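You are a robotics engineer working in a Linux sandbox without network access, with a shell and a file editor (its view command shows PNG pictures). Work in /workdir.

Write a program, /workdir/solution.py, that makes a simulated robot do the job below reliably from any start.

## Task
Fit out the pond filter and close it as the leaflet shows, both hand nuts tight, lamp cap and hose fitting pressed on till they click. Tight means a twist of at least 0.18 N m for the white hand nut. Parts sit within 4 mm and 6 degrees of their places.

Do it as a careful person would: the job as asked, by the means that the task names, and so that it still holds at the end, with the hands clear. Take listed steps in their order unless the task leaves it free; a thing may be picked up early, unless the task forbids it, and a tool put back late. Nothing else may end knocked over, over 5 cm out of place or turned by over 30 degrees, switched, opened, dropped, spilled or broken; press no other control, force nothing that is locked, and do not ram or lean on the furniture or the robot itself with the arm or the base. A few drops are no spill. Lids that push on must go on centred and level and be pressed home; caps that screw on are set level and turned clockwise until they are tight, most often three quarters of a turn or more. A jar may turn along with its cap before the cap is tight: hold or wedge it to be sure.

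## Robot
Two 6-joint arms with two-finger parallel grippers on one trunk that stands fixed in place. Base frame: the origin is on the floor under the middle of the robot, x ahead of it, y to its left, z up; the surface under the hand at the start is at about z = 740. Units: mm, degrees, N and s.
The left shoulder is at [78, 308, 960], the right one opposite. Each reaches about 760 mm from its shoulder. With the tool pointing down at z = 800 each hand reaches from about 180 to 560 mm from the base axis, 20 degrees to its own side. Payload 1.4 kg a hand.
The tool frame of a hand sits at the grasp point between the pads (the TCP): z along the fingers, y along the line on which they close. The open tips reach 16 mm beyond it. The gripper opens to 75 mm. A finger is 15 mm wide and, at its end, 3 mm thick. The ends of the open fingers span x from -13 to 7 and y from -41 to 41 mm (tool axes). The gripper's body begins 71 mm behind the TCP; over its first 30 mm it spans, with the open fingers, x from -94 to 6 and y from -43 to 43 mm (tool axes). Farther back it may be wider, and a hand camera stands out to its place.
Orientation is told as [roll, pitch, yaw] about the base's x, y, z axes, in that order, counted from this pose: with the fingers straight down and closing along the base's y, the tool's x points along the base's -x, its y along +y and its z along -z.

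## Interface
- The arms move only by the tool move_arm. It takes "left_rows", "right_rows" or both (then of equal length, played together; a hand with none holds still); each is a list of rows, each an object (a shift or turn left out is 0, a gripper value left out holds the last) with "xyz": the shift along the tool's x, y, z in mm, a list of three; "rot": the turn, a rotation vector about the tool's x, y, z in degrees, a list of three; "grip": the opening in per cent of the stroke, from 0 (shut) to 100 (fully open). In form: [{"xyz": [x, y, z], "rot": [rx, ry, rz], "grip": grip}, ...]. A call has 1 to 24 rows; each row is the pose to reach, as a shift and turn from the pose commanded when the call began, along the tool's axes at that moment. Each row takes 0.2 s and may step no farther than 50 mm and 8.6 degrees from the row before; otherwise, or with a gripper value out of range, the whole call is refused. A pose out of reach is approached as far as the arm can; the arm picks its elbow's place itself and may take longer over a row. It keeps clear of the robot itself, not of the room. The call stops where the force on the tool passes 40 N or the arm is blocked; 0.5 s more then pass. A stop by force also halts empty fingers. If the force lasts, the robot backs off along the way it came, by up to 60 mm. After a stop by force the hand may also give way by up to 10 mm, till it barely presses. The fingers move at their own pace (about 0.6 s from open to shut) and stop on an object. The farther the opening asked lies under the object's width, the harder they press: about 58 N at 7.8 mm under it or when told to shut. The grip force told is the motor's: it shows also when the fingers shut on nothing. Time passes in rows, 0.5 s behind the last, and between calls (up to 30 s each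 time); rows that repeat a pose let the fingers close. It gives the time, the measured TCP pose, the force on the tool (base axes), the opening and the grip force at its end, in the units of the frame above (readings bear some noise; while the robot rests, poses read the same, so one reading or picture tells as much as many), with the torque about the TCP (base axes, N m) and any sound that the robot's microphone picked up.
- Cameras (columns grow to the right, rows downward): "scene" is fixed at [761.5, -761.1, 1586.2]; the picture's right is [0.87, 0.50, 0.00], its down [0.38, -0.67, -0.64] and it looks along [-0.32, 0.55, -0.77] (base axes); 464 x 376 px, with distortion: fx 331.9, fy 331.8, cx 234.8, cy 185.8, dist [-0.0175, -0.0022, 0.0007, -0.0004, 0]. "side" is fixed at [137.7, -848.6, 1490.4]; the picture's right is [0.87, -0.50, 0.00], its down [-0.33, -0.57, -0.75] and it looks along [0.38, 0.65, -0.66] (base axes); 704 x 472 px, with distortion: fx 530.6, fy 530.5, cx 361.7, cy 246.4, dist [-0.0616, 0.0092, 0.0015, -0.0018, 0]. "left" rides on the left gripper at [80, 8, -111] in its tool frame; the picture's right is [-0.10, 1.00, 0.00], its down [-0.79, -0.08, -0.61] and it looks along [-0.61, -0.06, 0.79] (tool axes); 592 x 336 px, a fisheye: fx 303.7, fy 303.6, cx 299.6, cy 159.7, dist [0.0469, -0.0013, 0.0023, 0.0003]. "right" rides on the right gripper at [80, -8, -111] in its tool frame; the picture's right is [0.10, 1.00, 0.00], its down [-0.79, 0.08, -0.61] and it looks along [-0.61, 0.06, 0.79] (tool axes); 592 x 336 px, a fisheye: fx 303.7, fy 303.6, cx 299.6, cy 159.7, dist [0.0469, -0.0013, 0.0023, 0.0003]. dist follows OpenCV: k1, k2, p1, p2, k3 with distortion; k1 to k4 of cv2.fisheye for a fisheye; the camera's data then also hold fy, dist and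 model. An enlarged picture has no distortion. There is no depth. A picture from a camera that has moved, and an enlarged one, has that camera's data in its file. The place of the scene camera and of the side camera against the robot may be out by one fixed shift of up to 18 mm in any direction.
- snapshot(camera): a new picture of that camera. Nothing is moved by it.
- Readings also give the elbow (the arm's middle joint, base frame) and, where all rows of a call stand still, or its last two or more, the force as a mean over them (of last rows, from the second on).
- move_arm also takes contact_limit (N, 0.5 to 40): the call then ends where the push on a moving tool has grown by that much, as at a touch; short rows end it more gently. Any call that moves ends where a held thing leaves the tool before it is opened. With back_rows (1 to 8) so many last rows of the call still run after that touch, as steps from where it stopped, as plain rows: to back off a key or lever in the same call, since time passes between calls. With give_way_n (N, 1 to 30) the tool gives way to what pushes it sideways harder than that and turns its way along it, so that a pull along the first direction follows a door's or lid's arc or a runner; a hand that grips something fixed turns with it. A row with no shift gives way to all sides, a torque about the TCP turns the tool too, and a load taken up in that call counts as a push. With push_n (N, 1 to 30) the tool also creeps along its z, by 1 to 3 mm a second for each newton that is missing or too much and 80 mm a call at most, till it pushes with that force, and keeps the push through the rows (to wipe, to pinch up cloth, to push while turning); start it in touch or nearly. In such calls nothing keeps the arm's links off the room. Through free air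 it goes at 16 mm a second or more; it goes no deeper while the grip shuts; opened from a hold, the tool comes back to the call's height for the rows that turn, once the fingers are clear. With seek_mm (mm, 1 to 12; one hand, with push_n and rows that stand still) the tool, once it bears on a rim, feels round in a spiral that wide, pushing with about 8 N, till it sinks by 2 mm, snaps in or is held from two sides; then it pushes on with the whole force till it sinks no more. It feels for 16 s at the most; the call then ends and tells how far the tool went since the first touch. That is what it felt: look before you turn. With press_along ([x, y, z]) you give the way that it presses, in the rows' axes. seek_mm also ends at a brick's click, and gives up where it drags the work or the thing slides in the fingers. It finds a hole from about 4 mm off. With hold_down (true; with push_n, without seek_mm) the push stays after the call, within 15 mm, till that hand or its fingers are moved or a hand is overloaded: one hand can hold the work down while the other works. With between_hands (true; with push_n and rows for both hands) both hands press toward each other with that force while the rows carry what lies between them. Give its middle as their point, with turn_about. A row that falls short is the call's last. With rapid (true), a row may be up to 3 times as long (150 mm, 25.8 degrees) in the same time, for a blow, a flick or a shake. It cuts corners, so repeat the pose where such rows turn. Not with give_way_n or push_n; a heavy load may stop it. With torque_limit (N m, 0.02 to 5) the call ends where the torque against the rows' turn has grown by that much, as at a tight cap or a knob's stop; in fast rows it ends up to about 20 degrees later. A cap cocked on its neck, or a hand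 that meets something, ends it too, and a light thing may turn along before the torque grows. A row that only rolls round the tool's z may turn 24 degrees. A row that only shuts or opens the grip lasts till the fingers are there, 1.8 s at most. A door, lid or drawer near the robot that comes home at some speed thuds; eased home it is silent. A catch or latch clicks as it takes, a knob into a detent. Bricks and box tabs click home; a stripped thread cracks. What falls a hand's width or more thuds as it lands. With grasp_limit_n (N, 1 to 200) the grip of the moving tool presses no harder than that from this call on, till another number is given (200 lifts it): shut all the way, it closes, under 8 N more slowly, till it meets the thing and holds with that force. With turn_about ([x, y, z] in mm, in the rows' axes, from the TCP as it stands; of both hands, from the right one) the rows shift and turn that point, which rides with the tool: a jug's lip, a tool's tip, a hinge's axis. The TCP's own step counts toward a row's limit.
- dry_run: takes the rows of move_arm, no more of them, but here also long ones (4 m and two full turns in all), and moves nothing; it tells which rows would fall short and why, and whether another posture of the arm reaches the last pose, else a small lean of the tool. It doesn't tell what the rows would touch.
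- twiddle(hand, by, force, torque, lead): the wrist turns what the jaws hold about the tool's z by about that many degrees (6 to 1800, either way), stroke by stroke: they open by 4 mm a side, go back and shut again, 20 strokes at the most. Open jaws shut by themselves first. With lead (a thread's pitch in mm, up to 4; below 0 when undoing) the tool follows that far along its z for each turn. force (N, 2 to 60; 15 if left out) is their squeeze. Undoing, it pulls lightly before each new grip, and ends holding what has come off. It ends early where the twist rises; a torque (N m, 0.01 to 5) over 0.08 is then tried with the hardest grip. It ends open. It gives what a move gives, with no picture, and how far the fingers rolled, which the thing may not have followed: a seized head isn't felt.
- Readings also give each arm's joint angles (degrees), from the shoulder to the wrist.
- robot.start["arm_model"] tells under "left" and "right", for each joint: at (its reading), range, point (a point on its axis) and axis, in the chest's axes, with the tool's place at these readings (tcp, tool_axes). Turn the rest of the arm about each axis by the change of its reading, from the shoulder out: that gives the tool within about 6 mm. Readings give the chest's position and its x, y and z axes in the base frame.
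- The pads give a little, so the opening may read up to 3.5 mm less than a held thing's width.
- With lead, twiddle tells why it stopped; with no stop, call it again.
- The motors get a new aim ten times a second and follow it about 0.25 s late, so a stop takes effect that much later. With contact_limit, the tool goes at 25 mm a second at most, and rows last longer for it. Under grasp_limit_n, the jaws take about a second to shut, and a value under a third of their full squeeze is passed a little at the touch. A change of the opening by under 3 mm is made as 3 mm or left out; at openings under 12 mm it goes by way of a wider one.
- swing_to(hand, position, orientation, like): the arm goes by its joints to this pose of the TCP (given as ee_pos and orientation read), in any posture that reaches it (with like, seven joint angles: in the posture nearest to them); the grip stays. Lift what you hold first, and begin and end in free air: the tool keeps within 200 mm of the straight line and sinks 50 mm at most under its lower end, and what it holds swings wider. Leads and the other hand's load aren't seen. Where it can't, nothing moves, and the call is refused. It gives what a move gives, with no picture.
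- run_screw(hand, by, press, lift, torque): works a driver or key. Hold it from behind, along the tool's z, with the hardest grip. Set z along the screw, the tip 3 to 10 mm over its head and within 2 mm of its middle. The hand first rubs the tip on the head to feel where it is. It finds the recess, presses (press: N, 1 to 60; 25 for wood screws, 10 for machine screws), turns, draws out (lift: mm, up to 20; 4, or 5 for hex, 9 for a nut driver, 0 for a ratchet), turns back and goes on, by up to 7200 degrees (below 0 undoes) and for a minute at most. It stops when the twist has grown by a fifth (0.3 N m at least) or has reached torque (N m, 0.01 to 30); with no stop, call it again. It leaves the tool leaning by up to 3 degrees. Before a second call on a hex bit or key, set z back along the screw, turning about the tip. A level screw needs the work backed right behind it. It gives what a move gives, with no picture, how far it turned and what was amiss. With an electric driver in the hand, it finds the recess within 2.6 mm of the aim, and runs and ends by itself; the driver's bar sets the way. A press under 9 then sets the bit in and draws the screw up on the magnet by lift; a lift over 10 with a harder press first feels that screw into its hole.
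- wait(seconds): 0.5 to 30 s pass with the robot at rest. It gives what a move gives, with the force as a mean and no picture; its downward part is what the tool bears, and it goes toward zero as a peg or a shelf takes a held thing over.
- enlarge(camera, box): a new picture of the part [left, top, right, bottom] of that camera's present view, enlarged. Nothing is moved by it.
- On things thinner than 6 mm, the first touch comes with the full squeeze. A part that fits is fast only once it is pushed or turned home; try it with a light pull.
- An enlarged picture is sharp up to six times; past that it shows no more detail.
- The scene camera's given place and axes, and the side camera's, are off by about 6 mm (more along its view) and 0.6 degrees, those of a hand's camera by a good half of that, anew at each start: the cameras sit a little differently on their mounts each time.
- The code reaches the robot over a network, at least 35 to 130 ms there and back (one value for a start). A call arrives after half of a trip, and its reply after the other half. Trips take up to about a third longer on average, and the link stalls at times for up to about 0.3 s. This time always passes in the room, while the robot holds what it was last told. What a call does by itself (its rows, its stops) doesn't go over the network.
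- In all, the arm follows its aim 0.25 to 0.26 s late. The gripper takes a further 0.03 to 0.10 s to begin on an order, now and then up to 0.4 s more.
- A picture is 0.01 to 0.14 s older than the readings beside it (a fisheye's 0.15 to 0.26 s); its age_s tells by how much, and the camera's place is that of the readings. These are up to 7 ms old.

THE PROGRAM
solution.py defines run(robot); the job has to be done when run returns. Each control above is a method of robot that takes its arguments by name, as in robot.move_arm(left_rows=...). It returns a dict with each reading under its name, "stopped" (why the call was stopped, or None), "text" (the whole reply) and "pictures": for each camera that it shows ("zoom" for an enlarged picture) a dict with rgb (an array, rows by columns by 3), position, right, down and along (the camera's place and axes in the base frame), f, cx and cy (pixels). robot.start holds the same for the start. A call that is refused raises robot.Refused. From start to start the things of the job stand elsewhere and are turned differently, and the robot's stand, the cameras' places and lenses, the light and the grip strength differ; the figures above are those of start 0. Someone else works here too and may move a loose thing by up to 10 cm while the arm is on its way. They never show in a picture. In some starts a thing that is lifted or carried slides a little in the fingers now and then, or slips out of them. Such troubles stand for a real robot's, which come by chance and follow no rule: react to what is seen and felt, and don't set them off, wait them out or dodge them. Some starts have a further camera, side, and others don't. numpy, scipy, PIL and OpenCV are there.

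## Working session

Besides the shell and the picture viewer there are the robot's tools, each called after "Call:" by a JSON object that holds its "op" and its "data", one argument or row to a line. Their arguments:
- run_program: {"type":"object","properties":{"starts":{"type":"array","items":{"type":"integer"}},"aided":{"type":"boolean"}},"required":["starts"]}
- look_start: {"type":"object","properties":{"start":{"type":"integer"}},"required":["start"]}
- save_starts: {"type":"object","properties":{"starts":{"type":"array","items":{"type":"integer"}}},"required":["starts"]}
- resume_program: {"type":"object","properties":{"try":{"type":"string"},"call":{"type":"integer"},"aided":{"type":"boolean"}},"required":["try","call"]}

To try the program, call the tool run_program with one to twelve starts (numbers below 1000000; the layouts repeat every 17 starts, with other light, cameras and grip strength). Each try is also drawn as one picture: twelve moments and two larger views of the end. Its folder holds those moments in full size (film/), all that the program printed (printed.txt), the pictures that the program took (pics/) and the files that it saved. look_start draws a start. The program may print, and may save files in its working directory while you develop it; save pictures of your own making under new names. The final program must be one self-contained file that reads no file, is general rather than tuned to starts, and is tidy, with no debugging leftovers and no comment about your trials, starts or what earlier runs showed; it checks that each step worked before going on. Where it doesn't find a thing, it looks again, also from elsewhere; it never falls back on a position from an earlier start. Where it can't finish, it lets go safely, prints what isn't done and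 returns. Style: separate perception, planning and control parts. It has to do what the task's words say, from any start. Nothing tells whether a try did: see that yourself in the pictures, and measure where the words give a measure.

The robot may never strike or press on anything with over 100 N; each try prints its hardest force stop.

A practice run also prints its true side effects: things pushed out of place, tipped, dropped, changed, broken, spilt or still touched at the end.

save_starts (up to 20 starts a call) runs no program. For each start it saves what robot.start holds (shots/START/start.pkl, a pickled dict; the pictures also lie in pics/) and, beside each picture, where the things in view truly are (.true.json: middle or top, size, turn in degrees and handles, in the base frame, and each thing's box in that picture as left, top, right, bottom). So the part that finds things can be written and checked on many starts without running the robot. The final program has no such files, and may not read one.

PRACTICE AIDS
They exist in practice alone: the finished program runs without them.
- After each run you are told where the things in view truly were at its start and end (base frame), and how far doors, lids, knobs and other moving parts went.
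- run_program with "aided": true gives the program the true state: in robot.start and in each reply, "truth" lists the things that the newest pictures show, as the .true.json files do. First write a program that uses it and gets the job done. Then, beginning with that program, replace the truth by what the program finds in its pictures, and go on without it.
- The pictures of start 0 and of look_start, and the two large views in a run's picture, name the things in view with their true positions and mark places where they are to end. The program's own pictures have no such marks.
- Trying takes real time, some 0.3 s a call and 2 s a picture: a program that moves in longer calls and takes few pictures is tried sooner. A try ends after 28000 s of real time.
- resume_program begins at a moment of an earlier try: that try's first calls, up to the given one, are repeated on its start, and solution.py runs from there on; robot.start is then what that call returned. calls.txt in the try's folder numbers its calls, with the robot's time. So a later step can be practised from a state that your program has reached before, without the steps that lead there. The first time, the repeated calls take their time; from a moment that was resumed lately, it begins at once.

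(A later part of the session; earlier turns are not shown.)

```bash
cd /workdir; ls; wc -l src/*; cat dev.json; diff -rq src backups/src_c12a; ls runs | tail -20
```

```text
__pycache__
backups
dev.json
exp
pics
runs
shots
solution.py
src
start0
tools
view
   102 src/a_head.py
    95 src/a_kinematics.py
   156 src/b_solids.py
    65 src/c_robot.py
   177 src/c_things.py
   294 src/d_vision.py
   147 src/e_filter.py
   176 src/f_map.py
   247 src/g_search.py
   418 src/h_plan.py
    38 src/h_tasks.py
   247 src/i_arm.py
    79 src/j_rig.py
   276 src/k_handling.py
    81 src/k_screwing.py
   183 src/l_job.py
  2781 total
{"until": {"104": "lamp", "106": "nut 2", "107": "nut 2"}}
039_start45
039_start47
039_start49
039_start52
039_start53
039_start54
039_start65
040_start100
040_start101
040_start102
040_start103
040_start104
040_start105
040_start106
040_start107
040_start108
040_start109
041_start104
041_start106
041_start107
```

```bash
cd /workdir; cp backups/final_c12a.py solution.py; cat src/a_head.py src/a_kinematics.py src/i_arm.py
```

```text
"""Fits out the pond filter and closes it as its leaflet shows.

The file has four parts: the shapes of the things, perception (model fitting in pictures and a
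filter that keeps the map and the arms' calibration), planning (grasps and free paths) and
control (the arms, and the steps of the job). Lengths are in mm, angles in radians.
"""
import collections
import contextlib
import copy
import functools
import itertools

import cv2
import numpy as np
from scipy.sparse.csgraph import dijkstra
from scipy.spatial import ConvexHull
from scipy.spatial.transform import Rotation

# ======================================================================================
# Geometry
# ======================================================================================

DEG = np.pi / 180
X, Y, Z = np.eye(3)
FINGERS_DOWN = np.diag([-1.0, 1.0, -1.0])


def rotation(vector):
    return cv2.Rodrigues(np.array(vector, float))[0]


def rotation_vector(matrix):
    return Rotation.from_matrix(matrix).as_rotvec()


def pose(place=(0, 0, 0), turn=None):
    result = np.eye(4)
    result[:3, 3] = place
    if turn is not None:
        result[:3, :3] = turn
    return result


def upright(place, yaw=0.0):
    return pose(place, rotation(Z * yaw))


def inverse(frame):
    return pose(-frame[:3, :3].T @ frame[:3, 3], frame[:3, :3].T)


def apply(frame, points):
    return np.asarray(points) @ frame[:3, :3].T + frame[:3, 3]


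def shifted(frame, shift):
    return pose(frame[:3, 3] + shift, frame[:3, :3])


def nudged(frame, step):
    """The frame, shifted and turned by a six-vector along its own axes."""
    return frame @ pose(step[:3], rotation(step[3:]))


def step_between(start, end):
    relative = inverse(start) @ end
    return np.r_[relative[:3, 3], rotation_vector(relative[:3, :3])]


def blend(start, end, share):
    turn = rotation_vector(start[:3, :3].T @ end[:3, :3])
    return pose(start[:3, 3] + share * (end[:3, 3] - start[:3, 3]), start[:3, :3] @ rotation(share * turn))


def adjoint(frame):
    """Maps a small step along the frame's axes to the same step along its parent's axes."""
    result = np.kron(np.eye(2), frame[:3, :3])
    result[:3, 3:] = np.cross(frame[:3, 3], frame[:3, :3].T).T
    return result


def unit(vectors):
    return vectors / np.maximum(np.linalg.norm(vectors, axis=-1, keepdims=True), 1e-9)


def yaw_of(frame):
    return np.arctan2(frame[1, 0], frame[0, 0])


def angle_between(a, b):
    return np.arccos(np.clip(unit(a) @ unit(b), -1, 1))


def tool_pose(place, yaw, tilt=0.0):
    """A hand that heads along yaw, its fingers tilted from straight down toward that heading."""
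    return pose(place, rotation(Z * yaw) @ rotation(-Y * tilt) @ FINGERS_DOWN)


def spread(lengths, angles):
    """Covariance of a step, from standard deviations in mm and in degrees."""
    return np.diag(np.r_[np.broadcast_to(lengths, 3), np.broadcast_to(angles, 3) * DEG] ** 2)


def turns(axis, angles):
    """Rotation matrices about one axis, for an array of angles."""
    cross = np.cross(np.eye(3), axis)
    angles = np.asarray(angles)[..., None, None]
    return np.eye(3) + np.sin(angles) * cross + (1 - np.cos(angles)) * (cross @ cross)


def wrapped(angles):
    return (angles + np.pi) % (2 * np.pi) - np.pi


class Chain:
    """An arm's kinematics. Its angles count from the posture with the upper arm up and the hand ahead."""

    ZERO = np.array([0, 0, 90, 0, 90, 0]) * DEG
    AXES = np.array([Z, Y, Y, Y, Z, X])
    TOOL = np.column_stack([-Z, Y, X])
    LEAST_BEND = 7 * DEG
    SHYNESS = np.array([0, 0, 8, 0, 0, 0]) * DEG

    def __init__(self, model, chest):
        ranges = np.array(model["range"]) * DEG
        self.used = np.flatnonzero(ranges[:, 1] > ranges[:, 0])
        motion, points, axes = np.eye(4), [], []
        for joint, zero in zip(self.used, self.ZERO):
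            point, axis = np.add(model["point"][joint], chest), unit(np.array(model["axis"][joint]))
            points.append(apply(motion, point))
            axes.append(motion[:3, :3] @ axis)
            motion = motion @ pose(point, rotation(axis * (zero - model["at"][joint] * DEG))) @ pose(-point)
        self.signs = np.sign((axes * self.AXES).sum(1))
        self.base = np.r_[points[0][:2], points[1][2]]
        wrist = (points[4][0], 0, points[5][2])
        path = [self.base, *points[1:4], wrist, wrist, apply(motion, np.add(model["tcp"], chest))]
        self.links = np.diff(path, axis=0) * [1, 0, 1]
        self.upper, self.fore = (complex(link[0], link[2]) for link in self.links[1:3])
        self.limits = np.sort((ranges[self.used] - self.ZERO[:, None]) * self.signs[:, None], axis=1)
        self.limits[2, 0] = self.LEAST_BEND - np.angle(self.upper / self.fore)

    def frames(self, angles):
        """The frames of the six joints and of the tool, for one posture or for many."""
        angles = np.asarray(angles)
        result = np.zeros(angles.shape[:-1] + (7, 4, 4))
        result[..., 3, 3] = 1
        turn, place = np.eye(3), self.base
        for joint in range(6):
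            turn = turn @ turns(self.AXES[joint], angles[..., joint])
            result[..., joint, :3, :3], result[..., joint, :3, 3] = turn, place
            place = place + turn @ self.links[joint]
        result[..., 6, :3, :3], result[..., 6, :3, 3] = turn @ self.TOOL, place
        return result

    def tool(self, angles):
        return self.frames(angles)[..., 6, :, :]

    def jacobian(self, angles):
        """The tool's step along its own axes for each joint's turn."""
        frames = self.frames(angles)
        axes = np.einsum("jab,jb->ja", frames[:6, :3, :3], self.AXES)
        shifts = np.cross(axes, frames[6, :3, 3] - frames[:6, :3, 3])
        return np.vstack([(shifts @ frames[6, :3, :3]).T, (axes @ frames[6, :3, :3]).T])

    def levers(self, angles, point):
        """How fast a point of the tool rises with each joint's turn."""
        frames = self.frames(angles)
        axes = np.einsum("jab,jb->ja", frames[:6, :3, :3], self.AXES)
        return np.cross(axes, apply(frames[6], point) - frames[:6, :3, 3])[:, 2]

    def solve(self, tools):
        """The posture, elbow up, that comes nearest to one tool pose or to each of many. Check it with room()."""
        hand = tools[..., :3, :3] @ self.TOOL.T
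        wrist = tools[..., :3, 3] - hand @ self.links[5] - self.base
        heading = np.arctan2(wrist[..., 1], wrist[..., 0])
        hand = turns(Z, -heading) @ hand
        pitch = np.arctan2(-hand[..., 2, 0], hand[..., 0, 0])
        reach = (np.hypot(wrist[..., 0], wrist[..., 1]) - self.links[0, 0] + 1j * wrist[..., 2]
                 - self.links[3, 0] * np.exp(-1j * pitch))
        cosine = (abs(reach) ** 2 - abs(self.upper) ** 2 - abs(self.fore) ** 2) / (2 * abs(self.upper * self.fore))
        elbow = np.maximum(np.arccos(np.clip(cosine, -1, 1)), self.LEAST_BEND) - np.angle(self.upper / self.fore)
        shoulder = np.angle((self.upper + self.fore * np.exp(-1j * elbow)) / reach)
        return np.stack([heading, shoulder, elbow, wrapped(pitch - shoulder - elbow),
                         np.arcsin(np.clip(hand[..., 1, 0], -1, 1)), np.arctan2(-hand[..., 1, 2], hand[..., 1, 1])], -1)

    def room(self, angles):
        """The angle by which the posture keeps clear of the joints' limits and of a straight elbow."""
        return np.minimum(angles - self.limits[:, 0] - self.SHYNESS, self.limits[:, 1] - angles).min(-1)

    def read(self, joint_readings, tool):
        """The posture that agrees best with the rounded readings of the joints and of the tool."""
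        angles = (np.array(joint_readings)[self.used] * DEG - self.ZERO) * self.signs
        weights = 1 / np.r_[[0.08] * 3, [0.06 * DEG] * 3]
        rows = np.vstack([self.jacobian(angles) * weights[:, None], np.eye(6) / (0.05 * DEG)])
        misses = np.r_[step_between(self.tool(angles), tool) * weights, np.zeros(6)]
        return angles + np.linalg.lstsq(rows, misses, rcond=None)[0]



# ======================================================================================
# Control: one arm
# ======================================================================================

HOVER = 6.0
STIFFNESS = np.array([80, 80, 80, 10, 10, 10]) * 1000.0


class Trouble(Exception):
    """A step has not worked."""


class Moved(Trouble):
    """A thing is not where the map has it."""

    def __init__(self, thing):
        super().__init__(f"the {thing.name} is not where it was")
        self.thing = thing


class Unseen(Trouble):
    """A thing does not sit in the fingers as the map has it."""

    def __init__(self, thing):
        super().__init__(f"the {thing.name} can't be seen in the hand")


def persist(action, *arguments):
    """Tries up to three times."""
    for _ in range(2):
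        with contextlib.suppress(Trouble):
            return action(*arguments)
    return action(*arguments)


class Drag:
    """Learns how far each joint trails its command: backward, forward, with gravity's load, and with a payload."""

    def __init__(self, chain):
        self.chain = chain
        self.values = np.r_[np.r_[-0.5, -0.25, -0.8, -1.15, -1.15, -0.9, 0.5, -0.2, 0.5, 1.1, 1.15, 0.9] * DEG,
                            np.r_[0, 1.2, 0.5, 1.1, 1.1, 0] * DEG, 0]
        self.covariance = np.diag(np.r_[[0.2 * DEG] * 12, [0.15 * DEG] * 3, [0.5 * DEG] * 3, 0] ** 2)

    def terms(self, angles, ways):
        load = abs(self.chain.levers(angles, HAND_WEIGHT_AT)) / 300
        return np.c_[np.diag(1 - ways) / 2, np.diag(1 + ways) / 2, np.diag(ways * load),
                     self.chain.levers(angles, PAD_MIDDLE) / STIFFNESS]

    def lead(self, angles, ways=np.zeros(6)):
        return self.terms(angles, ways) @ self.values

    def bear(self, weight):
        self.values[-1], self.covariance[-1], self.covariance[:, -1] = weight, 0, 0
        self.covariance[-1, -1] = (0.4 * weight) ** 2

    def learn(self, angles, ways, misses):
        self.covariance[:12, :12] += np.diag(np.r_[ways < 0, ways > 0] * (0.06 * DEG) ** 2)
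        terms = self.terms(angles, ways)[ways != 0]
        gain = np.linalg.solve(terms @ self.covariance @ terms.T + np.eye(len(terms)) * (0.2 * DEG) ** 2,
                               terms @ self.covariance).T
        self.values += gain @ np.clip(misses[ways != 0], -0.7 * DEG, 0.7 * DEG)
        self.covariance -= gain @ terms @ self.covariance


class Arm:
    """Drives an arm joint by joint, with commands that lead by as much as friction holds back."""

    DEAD_BAND = 0.035 * DEG
    SCATTER = np.array([1.3, 1.1, 1.9, 0.9, 0.5, 0.2])

    def __init__(self, robot, world, limb):
        self.robot, self.world, self.limb, self.chain, self.name = robot, world, limb, limb.chain, limb.name
        self.drag = Drag(limb.chain)
        self.command, self.command_is_exact = limb.angles, False
        self.reply, self.clicked = None, False

    def wake(self):
        """Makes the commanded pose a known one, if it isn't. The hand must touch nothing."""
        if self.command_is_exact:
            return
        tool = self.chain.tool(self.limb.angles)
        angles = Rotation.from_matrix(tool[:3, :3] @ FINGERS_DOWN).as_euler("xyz", degrees=True)
        with contextlib.suppress(self.robot.Refused):
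            reply = self.robot.swing_to(hand=self.name, position=tool[:3, 3].tolist(), orientation=angles.tolist(),
                                        like=self.limb.readings)
            self.command, self.command_is_exact = self.limb.angles, True
            self.take(reply)
        note("wake", self.command_is_exact, (self.limb.angles - self.command) / DEG)

    def take(self, reply):
        self.reply = reply
        self.clicked |= any(sound in reply["text"] for sound in ("snap", "click"))
        for limb in self.world.limbs.values():
            limb.read(reply)
        if reply["stopped"]:
            self.command, self.command_is_exact = self.limb.angles, False
            raise Trouble(reply["stopped"])

    def load(self):
        """Force and torque on the tool, about the TCP and along the base's axes, in N and N mm."""
        force = self.reply.get(self.name + "_mean force", self.reply[self.name + "_wrist_force"])
        return np.r_[force, np.multiply(self.reply[self.name + "_wrist_torque"], 1000)]

    def slopes(self, point=np.zeros(3)):
        """How each joint's turn moves a point of the tool, along the base's axes."""
        turn = np.kron(np.eye(2), self.limb.frame[:3, :3])
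        return turn @ adjoint(pose(-point)) @ self.chain.jacobian(self.limb.true_angles())

    def yielding(self, load, point=np.zeros(3)):
        """How far the joints give way to a load on a point of the tool."""
        return self.slopes(point).T @ load / STIFFNESS

    def row_count(self, start, end, length, angle):
        step = step_between(self.chain.tool(start), self.chain.tool(end))
        return max(np.linalg.norm(step[:3]) / length, np.linalg.norm(step[3:]) / angle, abs(end - start).max() / angle)

    def send(self, commands, grip=None, **options):
        """Plays the postures as rows. If one falls short, the robot keeps its own command, and the rest is left."""
        postures = []
        for start, end in zip([self.command] + commands, commands):
            postures += list(np.linspace(start, end, int(self.row_count(start, end, 45, 8 * DEG)) + 2)[1:])
        for first in range(0, len(postures), 24):
            self.play(postures[first:first + 24], grip, **options)
            if "out of reach" in self.reply["text"]:
                self.command, self.command_is_exact = self.limb.angles, False
                self.wake()
                if self.row_count(self.limb.angles, postures[-1], 15, 6 * DEG) > 1:
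                    raise Trouble("the arm does not get there")
                return

    def play(self, postures, grip, **options):
        origin, rows = self.chain.tool(self.command), []
        for posture in postures:
            step = step_between(origin, self.chain.tool(posture))
            rows.append({"xyz": step[:3].tolist(), "rot": (step[3:] / DEG).tolist()})
            if grip is not None:
                rows[-1]["grip"] = float(np.clip(grip / STROKE * 100, 0, 100))
        try:
            reply = self.robot.move_arm(**{self.name + "_rows": rows}, **options)
        except self.robot.Refused as refusal:
            raise Trouble(f"a move was refused ({refusal})") from refusal
        self.command = postures[-1]
        self.take(reply)

    def follow(self, path, speed=1.0, grip=None, free=True, **options):
        """Moves through true postures and comes to rest. Free moves teach it the joints' friction."""
        offset = self.limb.angles - self.limb.readings_for(self.limb.true_angles())
        points = np.array([self.limb.angles] + [self.limb.readings_for(angles) + offset for angles in path])
        marks = np.cumsum([0] + [self.row_count(a, b, 36 * speed, 6.5 * DEG * speed) + 1e-6
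                                 for a, b in zip(points, points[1:])])
        shares = np.linspace(0, 1, int(1.25 * marks[-1]) + 2)[1:]
        shares = shares - 0.25 * np.sin(2 * np.pi * shares) / (2 * np.pi) + 0.3 * shares ** 3 * (1 - shares)
        rows = np.column_stack([np.interp(shares * marks[-1], marks, column) for column in points.T])
        ways, turned_at, commands = np.zeros(6), points[0].copy(), []
        for row in rows:
            moving = abs(row - turned_at) > self.DEAD_BAND
            ways[moving], turned_at[moving] = np.sign(row - turned_at)[moving], row[moving]
            commands.append(row + self.drag.lead(row, ways))
        if len(rows) > 3:
            self.limb.move_to(rows[-4])
        self.send(commands + [commands[-1]] * 3 + [rows[-1] + self.drag.lead(rows[-1])], grip, **options)
        if free:
            self.drag.learn(rows[-1], ways, rows[-1] - self.limb.angles)

    def slide(self, tool, speed=0.5, free=True, slack=4.0):
        """Moves straight to a true tool pose, or to within the slack of it."""
        start = self.limb.frame
        step = step_between(start, tool)
        count = int(max(np.linalg.norm(step[:3]) / 12, np.linalg.norm(step[3:]) / (4 * DEG))) + 1
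        path = self.chain.solve(np.array([blend(start, tool, (k + 1) / count) for k in range(count)]))
        path = self.limb.within_limits(path)
        if np.linalg.norm((self.chain.tool(path[-1]) - tool)[:3, 3]) > slack:
            raise Trouble("the arm does not reach that far")
        self.follow(path, speed, free=free)

    def rise(self, height):
        self.slide(shifted(self.limb.frame, height * Z), 0.45, free=False, slack=height)

    def settle(self, goal, point, tolerances, axes=np.eye(3), hover=0.0, tries=8):
        """Turns the fewest and steadiest joints until a point of the tool is near enough to where the goal has it.

        With hover, it aims at that height on the arc along which the shoulder alone brings the point to the goal.
        Gives what is still missing, in tolerances.
        """
        subsets = sorted(map(np.array, itertools.product((False, True), repeat=6)), key=self.SCATTER.__matmul__)[1:]
        for left in range(tries, -1, -1):
            slopes, here = self.slopes(point), self.limb.frame @ pose(point)
            miss = np.kron(np.eye(2), here[:3, :3]) @ step_between(here, goal @ pose(point))
            shear = np.eye(6)
            if hover:
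                arc = slopes[:, 1] / slopes[2, 1]
                shear[:2, 2], miss = -arc[:2], miss + hover * arc
            weights = np.kron(np.eye(2), axes.T) @ shear / np.asarray(tolerances)[:, None]
            note("settle", (weights @ miss).round(1))
            if abs(weights @ miss).max() < 1 or not left:
                return abs(weights @ miss).max()
            for joints in subsets:
                rows = weights @ slopes * joints
                change = np.linalg.solve(rows.T @ rows + np.eye(6) * 40, rows.T @ weights @ miss)
                if abs(weights @ (miss - slopes @ change)).max() < 0.75:
                    break
            self.follow([self.limb.within_limits(self.limb.true_angles() + change)], 0.4)

    def drop(self, depth, point):
        """Lowers a point of the tool by the shoulder alone, which leaves the other joints where friction holds them."""
        self.follow([self.limb.true_angles() - np.eye(6)[1] * depth / self.slopes(point)[2, 1]], 0.15, free=False)

    def press(self, force, point, for_click=False):
        """Presses straight down with a point of the tool, harder step by step, and eases off again."""
        for share in np.linspace(0, 1, int(force / (4 if for_click else 9)) + 2)[1:]:
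            if for_click and (self.clicked or self.load()[2] > 34):
                break
            give = self.yielding(np.r_[-Z * force * share, 0, 0, 0], point)
            command = self.limb.angles + give + self.drag.lead(self.limb.angles, np.clip(give / DEG, -1, 1))
            self.send(list(np.linspace(self.command, command, 4)[1:]) + [command] * 2)
            note("press", force * share, self.load().round(1), self.limb.frame[:3, 3])
        self.relax()
        self.limb.shake()

    def twist(self, axis, wanted, most):
        """Turns clockwise about a vertical axis, in small steps. Tells whether the twist has reached what is wanted."""
        start, readings = self.limb.frame, self.limb.angles - self.limb.true_angles()
        rates = np.linalg.solve(self.slopes(apply(inverse(start), axis)), np.r_[0, 0, 0, -Z])
        lead = self.drag.lead(self.limb.angles, np.clip(25 * rates, -1, 1))
        for angle in np.arange(1.5 * DEG, most, 1.5 * DEG):
            command = self.chain.solve(upright(axis, -angle) @ pose(-axis) @ start) + readings + lead
            self.send([(self.command + command) / 2] + [command] * 3)
            load = self.load()
            felt = load[5] + np.cross(self.limb.frame[:3, 3] - axis, load[:3])[2]
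            note("twist", angle / DEG, (yaw_of(start) - yaw_of(self.limb.frame)) / DEG, felt)
            if felt > wanted:
                break
        self.relax()
        return felt > wanted

    def relax(self):
        self.send(list(np.linspace(self.command, self.limb.angles + self.drag.lead(self.limb.angles), 3)[1:]))

    def open(self, opening):
        self.drag.bear(0)
        self.send([self.limb.angles + self.drag.lead(self.limb.angles)], opening)

    def shut(self, squeeze):
        self.send([self.command], 0, grasp_limit_n=squeeze)
```

```bash
cd /workdir; cat src/h_plan.py src/h_tasks.py
```

```text
# ======================================================================================
# Planning: free space and paths
# ======================================================================================

JOINT_ROOM = 3.5 * DEG


class Space:
    """Tells how far an arm, with what it carries, keeps clear of everything else."""

    FAR, ARM_GAP, TRUNK_GAP = 40.0, 15.0, 4.0

    def __init__(self, world, limb, opening=None, without=(), loaded=True, alone=False):
        self.limb, self.chain = limb, limb.chain
        self.balls = hand_balls(round(limb.opening if opening is None else opening))
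        self.bodies = [(TRUNK, np.eye(4))]
        for thing in world.things.values():
            if thing.holder is limb and loaded:
                cloud = apply(thing.unknown.value, thing.shape.cloud)
                self.balls = np.vstack([self.balls, np.c_[cloud, np.ones(len(cloud))]])
            elif thing.known and thing.holder is not limb and thing not in without:
                self.bodies.append((thing.shape, thing.frame))
        self.other_arm = [] if alone else world.other(limb).bodies()

    def clearance(self, postures):
        """The least gap in each posture. The robot keeps off its trunk by its readings, so these count as well."""
        true = np.reshape(postures, (-1, 6))
        told = self.chain.tool(true + self.limb.angles - self.limb.true_angles())
        hand = self.balls[:, :3] @ told[:, :3, :3].swapaxes(1, 2) + told[:, None, :3, 3]
        gaps = self.gaps(true)
        near = hand[..., 0].min(1) < TRUNK.high[0] + self.FAR
        if near.any():
            to_trunk = TRUNK.distance(hand[near].reshape(-1, 3)).reshape(near.sum(), -1) - self.balls[:, 3]
            gaps[near] = np.minimum(gaps[near], to_trunk.min(1) - self.TRUNK_GAP)
        return gaps.reshape(np.shape(postures)[:-1])

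    def gaps(self, postures):
        frames = self.chain.frames(postures)
        groups = {6: self.balls, **LINK_BALLS}
        radii = np.tile(np.concatenate([balls[:, 3] for balls in groups.values()]), len(frames))
        centres = np.concatenate([balls[:, :3] @ frames[:, k, :3, :3].swapaxes(1, 2) + frames[:, k, None, :3, 3]
                                  for k, balls in groups.items()], axis=1).reshape(-1, 3)
        gaps = np.full(len(centres), self.FAR)
        reach = (radii + self.FAR + self.ARM_GAP)[:, None]
        lows, highs = (centres - reach).T.copy(), (centres + reach).T.copy()
        for number, (shape, frame) in enumerate(self.other_arm + self.bodies):
            corners = apply(frame, shape.corners)
            near = np.ones(len(centres), bool)
            for axis in range(3):
                near &= (lows[axis] < corners[:, axis].max()) & (highs[axis] > corners[:, axis].min())
            if near.any():
                distances = shape.distance(apply(inverse(frame), centres[near])) - radii[near]
                gaps[near] = np.minimum(gaps[near], distances - self.ARM_GAP * (number < len(self.other_arm)))
        return gaps.reshape(len(frames), -1).min(1)

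    def travel(self, starts, ends):
        """About how far the parts of the arm move between postures."""
        return np.linalg.norm((np.asarray(ends) - starts) * (520, 480, 420, 330, 260, 170), axis=-1)

    def path(self, goal, wanted):
        """Postures that lead from the present one to the goal through free air, or None."""
        ends = np.array([self.limb.true_angles(), goal])
        at_ends = np.minimum(self.clearance(ends) - 1.5, wanted)

        def is_free(start, end):
            postures = np.linspace(start, end, int(self.travel(start, end) / 14) + 2)
            needed = (at_ends + 0.25 * np.maximum(self.travel(ends, postures[:, None]) - 10, 0)).min(1)
            return (self.clearance(postures) > np.minimum(needed, wanted)).all()

        if is_free(*ends):
            return [goal]
        nodes = np.vstack([self.raised(ends[0]), self.raised(ends[1]), roaming_postures(self.limb)[:150]])
        nodes = np.vstack([ends, nodes[self.clearance(nodes) > 0.7 * wanted]])
        lengths = self.travel(nodes[:, None], nodes) + 40
        checked = set()
        for _ in range(250):
            route = cheapest_route(lengths)
            if route is None:
                return None
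            for a, b in zip(route, route[1:]):
                if (a, b) not in checked and not is_free(nodes[a], nodes[b]):
                    lengths[a, b] = lengths[b, a] = np.inf
                    break
                checked.add((a, b))
            else:
                return list(nodes[route[1:]])
        return None

    def raised(self, posture):
        """Postures above the given one and drawn back from it."""
        tool = self.chain.tool(posture)
        inward = unit((self.chain.base - tool[:3, 3]) * (1, 1, 0))
        tools = [shifted(tool, up * Z + back * inward) for up in (25, 60, 110, 170, 230) for back in (0, 40, 110)]
        lifted = [posture - np.array([0, shoulder, 0, wrist, 0, 0]) * DEG
                  for shoulder in (6, 14, 25) for wrist in (0, -12)]
        postures = np.vstack([self.chain.solve(np.array(tools)), lifted])
        return postures[self.limb.room(postures) > JOINT_ROOM]


def cheapest_route(costs):
    """The nodes from node 0 to node 1, or None."""
    totals, before = dijkstra(costs, indices=0, return_predecessors=True)
    route = [1]
    while np.isfinite(totals[1]) and route[0] != 0:
        route.insert(0, before[route[0]])
    return route if route[0] == 0 else None


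@functools.lru_cache(maxsize=2)
def roaming_postures(limb):
    """Postures spread over the air above the table, to pass through or to look from."""
    rng, tools = np.random.default_rng(1), []
    for _ in range(9000):
        place = rng.uniform((190, -560, 880), (680, 560, 1130))
        outward = np.arctan2(*(place - limb.chain.base)[1::-1])
        tools.append(tool_pose(place, outward + rng.uniform(-95, 95) * DEG, rng.uniform(-25, 55) * DEG))
    postures = limb.chain.solve(np.array(tools))
    return postures[(limb.chain.room(postures) > 9 * DEG) & (abs(postures[:, 0]) < 75 * DEG)]


def viewpoint(world, limb, points, hidden=(), keep_off=(), unlike=(), distance=260.0):
    """A posture from which the hand's camera sees the points well, and not along the directions given."""
    postures = np.vstack([limb.true_angles(), roaming_postures(limb)])
    cameras = limb.chain.tool(postures) @ limb.mount.value
    middle = np.mean(points, axis=0)
    rays = middle - cameras[:, :3, 3]
    right, down, along = np.einsum("na,nab->bn", unit(rays), cameras[:, :3, :3])
    space = Space(world, limb)
    space.other_arm += keep_off
    costs = (2 * np.log(np.linalg.norm(rays, axis=1) / distance) ** 2 + space.travel(postures[0], postures) / 2500
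             + 1.5 * right ** 2 + 3 * (down + 0.15) ** 2 + 2 * (unit(rays)[:, 2] + 0.7) ** 2)
    for way in unlike:
        cosines = unit(rays) @ unit(way)
        costs += 2.5 * np.maximum(cosines, 0.1) ** 2 + cosines ** 2
    costs[(along < 0.5) | (abs(right) > 0.65) | (abs(down) > 0.4)] = np.inf
    some = np.argsort(costs)[:400]
    some = some[np.isfinite(costs[some]) & (space.clearance(postures[some]) > 30)][:50]
    bodies = [(thing.shape, thing.frame) for thing in world.things.values() if thing.known and thing not in hidden]
    bodies += world.other(limb).bodies() + [(TRUNK_IN_VIEW, np.eye(4))]
    for k in some:
        rays = points - cameras[k, :3, 3]
        own = [(limb.bodies()[0][0], cameras[k] @ inverse(limb.mount.value))]
        depth = cast(own + bodies, cameras[k, :3, 3], unit(rays))[0]
        costs[k] += 5 * np.mean(depth < np.linalg.norm(rays, axis=1) - 4)
    return postures[some[np.argsort(costs[some])[:4]]]


# ======================================================================================
# Planning: grasps and transfers
# ======================================================================================

GAP, LEAST_GAP = 5, 3

Grasp = collections.namedtuple("Grasp", "tool width cost")

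# How a hand comes at a thing: the share of the usual clearance that it keeps and the gap at each open finger.
# In a cramped place it may pinch with its very tips, and be swivelled out of line with the thing.
Style = collections.namedtuple("Style", "reserve gap cramped swivel", defaults=(False, 0))
ROOMY, SNUG = Style(1, GAP), Style(0.6, LEAST_GAP)
CRAMPED = [Style(0.55, gap, True, swivel * DEG) for swivel in range(-45, 46, 9) for gap in (3, 6, 11)]
Leg = collections.namedtuple("Leg", "limb grasp tool destination style", defaults=[ROOMY])


class Station:
    """Where a thing can be taken or left, in its holder's frame, and how far it goes straight up to be free.

    Gates are the heights over the station at which the thing enters a narrow place, each with the
    play that there is along x and y. Push is the force with which the fingers seat it.
    Care weighs against a slanted hand. Stray is how much farther aside each new attempt at a gate aims.
    """

    def __init__(self, holder, local, lift=45.0, gates=(), push=0.0, care=1.0, clicks=False, stray=0.5):
        self.holder, self.local, self.lift, self.gates = holder, local, lift, gates
        self.push, self.care, self.clicks, self.stray = push, care, clicks, stray

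    @property
    def frame(self):
        return self.holder.frame @ self.local if self.holder else self.local


@functools.lru_cache(maxsize=None)
def grasps_of(part, cramped=False):
    """The hand's poses, in the part's frame, in which nothing but the pads touches the part."""
    result = []
    for hold in (*part.holds, *part.pinches * cramped):
        balls = hand_balls(hold.width + 6)
        for tilt in np.arange(-180, 180, 7.5) * DEG if hold.frame[2, 2] > 0.9 else [0.0]:
            for retreat in np.clip((0, 1.5, 3, 5), hold.retreat, None):
                tool = hold.frame @ tool_pose((0, 0, 0), 0, tilt) @ pose(-PAD_MIDDLE - retreat * Z)
                if (part.shape.distance(apply(tool, balls[:, :3])) - balls[:, 3]).min() > 2:
                    result.append(Grasp(tool, hold.width, hold.cost + retreat / 4))
                    break
    return result


def grasp_on(thing):
    """The grasp in which a thing is held now."""
    return Grasp(inverse(thing.unknown.value), thing.width, 0)


def strain(limb, postures, tools, care, least_room):
    """How awkward postures are for exact work; infinite where the arm can't take them."""
    room = limb.room(postures)
    lean = np.arccos(np.clip(-tools[..., 2, 2], -1, 1))
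    costs = (care * (lean / (32 * DEG)) ** 2 + np.maximum(0, 1.5 - room / (10 * DEG))
             + (postures[..., 4] / (55 * DEG)) ** 2 + 0.3 * (postures[..., 5] / (100 * DEG)) ** 2)
    return np.where(room > least_room, costs, np.inf)


def swivelled(tools, angle):
    """Hand poses turned about the vertical through their pads."""
    result = tools @ pose(PAD_MIDDLE)
    result[..., :3, :3] = rotation(Z * angle) @ result[..., :3, :3]
    return result @ pose(-PAD_MIDDLE)


def opening_for(width, style):
    return min(width + 2 * style.gap, STROKE - 1)


class Access:
    """What each grasp costs an arm at a station. Until it is checked, only the arm's reach and the table count."""

    def __init__(self, world, limb, thing, station, grasps, style):
        self.world, self.limb, self.station, self.style = world, limb, station, style
        self.thing, self.ignored = thing, [] if style.cramped else [thing]
        self.widths = np.array([grasp.width for grasp in grasps])
        twins = thing.part.twins_among(72) if style.cramped else thing.part.twins
        tools = np.array([grasp.tool for grasp in grasps])
        self.tools = swivelled(station.frame @ twins @ tools[:, None], style.swivel)
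        balls = np.array([hand_balls(opening_for(width, style)).T for width in self.widths])
        lowest = (self.tools[..., 2, :3] @ balls[:, :3] - balls[:, None, 3]).min(-1) + self.tools[..., 2, 3]
        above = lowest > TABLE_Z + 3.5 * style.reserve - 2
        self.all_costs = np.full(above.shape, np.inf)
        self.all_costs[above] = self.reach(self.tools[above], 0) + 0.3 * self.reach(self.tools[above], station.lift)
        self.expected = 3 * np.maximum(0, 1 - (lowest - TABLE_Z) / 9)
        self.checked = False

    @staticmethod
    def lifted(tools, height):
        return tools + np.multiply.outer(height, pose(Z) - np.eye(4))

    def reach(self, tools, height):
        tools = self.lifted(tools, height)
        postures = self.limb.chain.solve(tools)
        return strain(self.limb, postures, tools, self.station.care, JOINT_ROOM * self.style.reserve)

    @property
    def costs(self):
        return (self.all_costs + self.expected * (not self.checked)).min(1)

    def tool(self, number):
        return self.tools[number, self.all_costs[number].argmin()]

    def check(self):
        self.checked = True
        self.all_costs[self.all_costs > self.all_costs.min() + 20] = np.inf
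        self.weigh_clearance(True, np.zeros(1), 0)
        self.all_costs[self.all_costs.argsort(1).argsort(1) >= 7] = np.inf
        for opened in (True, False):
            self.weigh_clearance(opened, np.linspace(0, self.station.lift, int(self.station.lift / 14) + 2), 1)

    def weigh_clearance(self, opened, heights, weight):
        needed = self.style.reserve * (3.5 + 4 * heights / heights.max(initial=1)) - 2
        for width in set(self.widths):
            chosen = np.isfinite(self.all_costs) & (self.widths == width)[:, None]
            if chosen.any():
                opening, ignored = (opening_for(width, self.style), self.ignored) if opened else (width, [self.thing])
                space = Space(self.world, self.limb, opening, ignored, loaded=False, alone=True)
                gaps = space.clearance(self.limb.chain.solve(self.lifted(self.tools[chosen][:, None], heights)))
                tight = 1.5 * np.maximum(0, 1 - gaps.min(1) / 9) + np.maximum(0, 1 - gaps[:, -1] / 20)
                tight += 3 * self.style.cramped * np.maximum(0, 3 - gaps.min(1))
                self.all_costs[chosen] += np.where((gaps > needed).all(1), weight * tight, np.inf)


def bother(world, thing, station, style):
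    """What the cheapest grasp at a station costs."""
    grasps, costs = grasps_of(thing.part, style.cramped), []
    for limb in world.limbs.values():
        access = Access(world, limb, thing, station, grasps, style)
        access.check()
        costs += list(access.costs + [grasp.cost for grasp in grasps])
    return min(costs) + abs(style.swivel) / (15 * DEG)


def is_handy(world, thing):
    """Tells whether a hand gets at a lying thing with room to spare, also once it has rolled a little."""
    frame = thing.frame
    apex = frame[:3, 3] + frame[:3, 2] * np.clip((TABLE_Z - frame[2, 3]) / frame[2, 2], -200, 200)
    stations = [Station(None, upright(apex, angle) @ pose(-apex) @ frame) for angle in (0, *both(30 * DEG))]
    return all(bother(world, thing, station, ROOMY) < np.inf for station in stations)


def free_spots(world, thing, rest_numbers):
    """Stations on the table, away from its edges and from other things."""
    table, shape = world.things["table"], thing.shape
    half = TABLE_SIZE / 2 - 45
    places = apply(table.frame, np.mgrid[-half[0]:half[0]:15, -half[1]:half[1]:15, 0:1].reshape(3, -1).T)
    bodies = [(other.shape, other.frame) for other in world.things.values()
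              if other.known and other not in (thing, table)] + [(TRUNK, np.eye(4))]

    def room(points):
        edge = (TABLE_SIZE / 2 - abs(apply(inverse(table.frame), points)[:, :2])).min(1)
        return np.min([edge] + [body.distance(apply(inverse(frame), points)) for body, frame in bodies], axis=0)

    reaches = np.array([np.linalg.norm((places - limb.chain.base)[:, :2], axis=1) for limb in world.limbs.values()])
    rooms = np.minimum(room(places + 10 * Z), room(places + 100 * Z))
    stations = []
    for reach in (reaches.max(0), *reaches):
        merits = np.minimum(rooms, shape.radius + 35) - abs(reach - 360) / 8
        for _ in range(5):
            place = places[merits.argmax()]
            merits[np.linalg.norm(places - place, axis=1) < 60] = -np.inf
            for rest in (shape.rests[number] for number in rest_numbers):
                centred = shifted(rest, -apply(rest, shape.centre) * (1, 1, 0))
                for yaw in thing.part.distinct_yaws(rest, 30):
                    frame = upright(place, yaw) @ centred
                    if room(apply(frame, shape.cloud)).min() > 18:
                        stations.append(Station(None, frame))
    return stations


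class Ways:
    """The ways on which a thing can get from a source to a target, if need be with rests and new grasps between."""

    def __init__(self, world, thing, source, target, style):
        self.world, self.thing, self.style = world, thing, style
        self.limbs, self.grasps = list(world.limbs.values()), grasps_of(thing.part, style.cramped)
        self.stations, self.accesses = [], []
        if thing.holder in self.limbs:
            self.grasps = [grasp_on(thing)] + self.grasps
        self.add([source, target])
        for access in self.accesses[0] if thing.holder in self.limbs else ():
            access.checked, access.all_costs[:] = True, np.inf
            access.all_costs[0, 0] = 0 if access.limb is thing.holder else np.inf

    def add(self, stations):
        for station in stations:
            style = SNUG if self.style.cramped and self.stations else self.style
            self.stations.append(station)
            self.accesses.append([Access(self.world, limb, self.thing, station, self.grasps, style)
                                  for limb in self.limbs])

    def cheapest(self, fickleness):
        """The cost of the cheapest way and its first move. Grasps are checked only when a way needs them.

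        Fickleness adds chance to the costs, so that a way that has failed is not tried again and again.
        """
        count, own_costs = len(self.grasps), np.tile([grasp.cost + 5.0 for grasp in self.grasps], len(self.limbs))
        for _ in range(200):
            costs = np.array([np.concatenate([access.costs for access in row]) for row in self.accesses])
            costs += np.random.default_rng(fickleness).uniform(0, 2 * fickleness, costs.shape)
            legs = np.array([(costs + row + own_costs).min(1) for row in costs])
            if self.style.cramped and self.stations[1].gates:
                legs[0, 1] = np.inf
            route = cheapest_route(legs)
            if route is None:
                break
            pairs = list(zip(route, route[1:]))
            choices = [(costs[a] + costs[b] + own_costs).argmin() for a, b in pairs]
            needed = [self.accesses[k][choice // count] for choice, pair in zip(choices, pairs) for k in pair]
            if all(access.checked for access in needed):
                first, number = needed[0], choices[0] % count
                leg = Leg(first.limb, self.grasps[number], first.tool(number), self.stations[route[1]], self.style)
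                note("route", [(self.limbs[c // count].name, self.stations[k].frame[:3, 3].round().tolist(), round(np.degrees(np.arccos(-self.accesses[k][c // count].tool(c % count)[2, 2])))) for c, k in zip(choices, route[1:])], legs[route[:-1], route[1:]].sum())
                return legs[route[:-1], route[1:]].sum(), leg
            for access in needed:
                if not access.checked:
                    access.check()
        return np.inf, None


def styles_for(world, thing, source, setbacks):
    """The styles in which a hand may get at a thing, the roomiest first."""
    yield from (ROOMY, SNUG)
    if not (source.holder or thing.holder):
        rng = np.random.default_rng(setbacks)
        costs = {style: bother(world, thing, source, style) + rng.uniform(0, setbacks) for style in CRAMPED}
        yield from sorted((style for style in CRAMPED if costs[style] < np.inf), key=costs.get)[:5]


def next_leg(world, thing, source, target, setbacks=0):
    """The first move toward the target, in the roomiest style that gets there. Or None."""
    lying, fickleness = source.frame[2, 2] < 0.9, max(0, setbacks - 1)
    rest_numbers = range(min(2, len(thing.shape.rests)) if lying else 1)
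    for style in styles_for(world, thing, source, setbacks):
        ways = Ways(world, thing, source, target, style)
        cost, leg = ways.cheapest(fickleness)
        if cost >= 11:
            ways.add(spare_stations(world.things, thing.name) + free_spots(world, thing, rest_numbers))
            leg = ways.cheapest(fickleness)[1] or leg
        if leg:
            return leg
    return None


def screwing_leg(world, nut, station):
    """The arm and the grasp for turning a nut on its stud, and how far that arm can swing to either side.

    The hand heads away from its shoulder. There the big joints hardly move, so their friction hides no twist.
    """
    swings, options = np.arange(0, 91, 10) * DEG, []
    for limb, grasp in itertools.product(world.limbs.values(), grasps_of(nut.part)):
        if abs(grasp.tool[1, 1] - 1) > 1e-3 or grasp.tool[2, 2] > -0.6:
            continue
        outward = np.arctan2(*(station.frame[:3, 3] - limb.chain.base)[1::-1])
        tools = np.array([[upright(station.frame[:3, 3], outward + yaw) @ grasp.tool for yaw in both(swing)]
                          for swing in swings])
        postures = limb.chain.solve(tools)
        good = limb.room(postures) > np.where(swings > 31 * DEG, 3 * JOINT_ROOM, JOINT_ROOM)[:, None]
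        if good[:3].all():
            good &= Space(world, limb, grasp.width + 2 * GAP, [nut], alone=True).clearance(postures) > 3
            reach = swings[np.cumprod(good.all(1)).sum() - 1] * good[0].all()
            cost = grasp.cost + strain(limb, postures[0, 0], tools[0, 0], 3, 0) + 1 / (reach + 1e-3)
            options.append((cost, Leg(limb, grasp, tools[0, 0], station), reach))
    return min(options, key=lambda option: option[0], default=(0, None, 0))[1:]


# ======================================================================================
# Planning: the leaflet's steps
# ======================================================================================


def seats(things):
    """The leaflet's steps in their order: each part with its station."""
    tank, lid = things["tank"], things["lid"]

    def inside(x, y, *gates, push=6.0, stray=0.5):
        return Station(tank, pose((x, y, FLOOR)), RIM - FLOOR + 14, gates, push, 2, stray=stray)

    slot, bay = ((100, 2, 0.7), (89, 0.5, 3)), ((100, 2, 1), (89, 0.7, 3))
    pin, socket = ((100, 2.5, 2.5), (28, 0.8, 0.8)), ((100, 3, 2), (12, 0.7, 0.7))
    return {"yellow divider": inside(DIVIDER_XS[0], 0, *slot), "white divider": inside(DIVIDER_XS[1], 0, *slot),
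            **{f"brush {k + 1}": inside(INLET_X, y, *pin, push=10, stray=0.8)
               for k, y in enumerate((ROW_Y, -ROW_Y, 0))},
            **{colour + " pad": inside(x, 0, *bay) for colour, x in zip(("blue", "red", "green"), PAD_XS)},
            "standpipe": inside(OUTLET_X, 0, (100, 3, 3), (13, 0.6, 0.6), push=20),
            "purple cartridge": inside(OUTLET_X, ROW_Y, *socket), "orange cartridge": inside(OUTLET_X, -ROW_Y, *socket),
            "lid": Station(tank, pose(Z * RIM), 34, ((STUD_TOP - RIM, 0.5, 0.5),), 6, 2),
            **{f"nut {k + 1}": Station(tank, pose((x, 0, THREAD_TOP)), 24, ((STUD_TOP - THREAD_TOP, 0.5, 0.5),), 4, 2)
               for k, x in enumerate(both(STUD_X))},
            "lamp": Station(lid, pose((OUTLET_X, 0, -76.6)), 105, ((81.6, 0.5, 0.5), (11, 0.7, 0.7)), 4, 2),
            "hose fitting": Station(lid, pose((INLET_X, 0, 0.2)), 28, ((12, 0.5, 0.5),), 42, 5, True),
            "lamp cap": Station(lid, pose((OUTLET_X, 0, 5)), 38, ((23.4, 1.5, 1.5), (11, 0.5, 0.5)), 16, 5, True)}


def spare_stations(things, name):
    """Raised places where a hand can leave a part to take it anew: across the open tank, or on the closed lid."""
    if name == "lid":
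        yaws = np.arange(0, 360, 15) * DEG
        return [Station(things["tank"], upright(Z * RIM, yaw), 34) for yaw in yaws if abs(np.sin(yaw)) > 0.7]
    if name == "hose fitting":
        return [Station(things["lid"], pose((x, y, 5)), 35, care=0.7) for x in (-118, -62, 52, 118) for y in both(35)]
    return []
```

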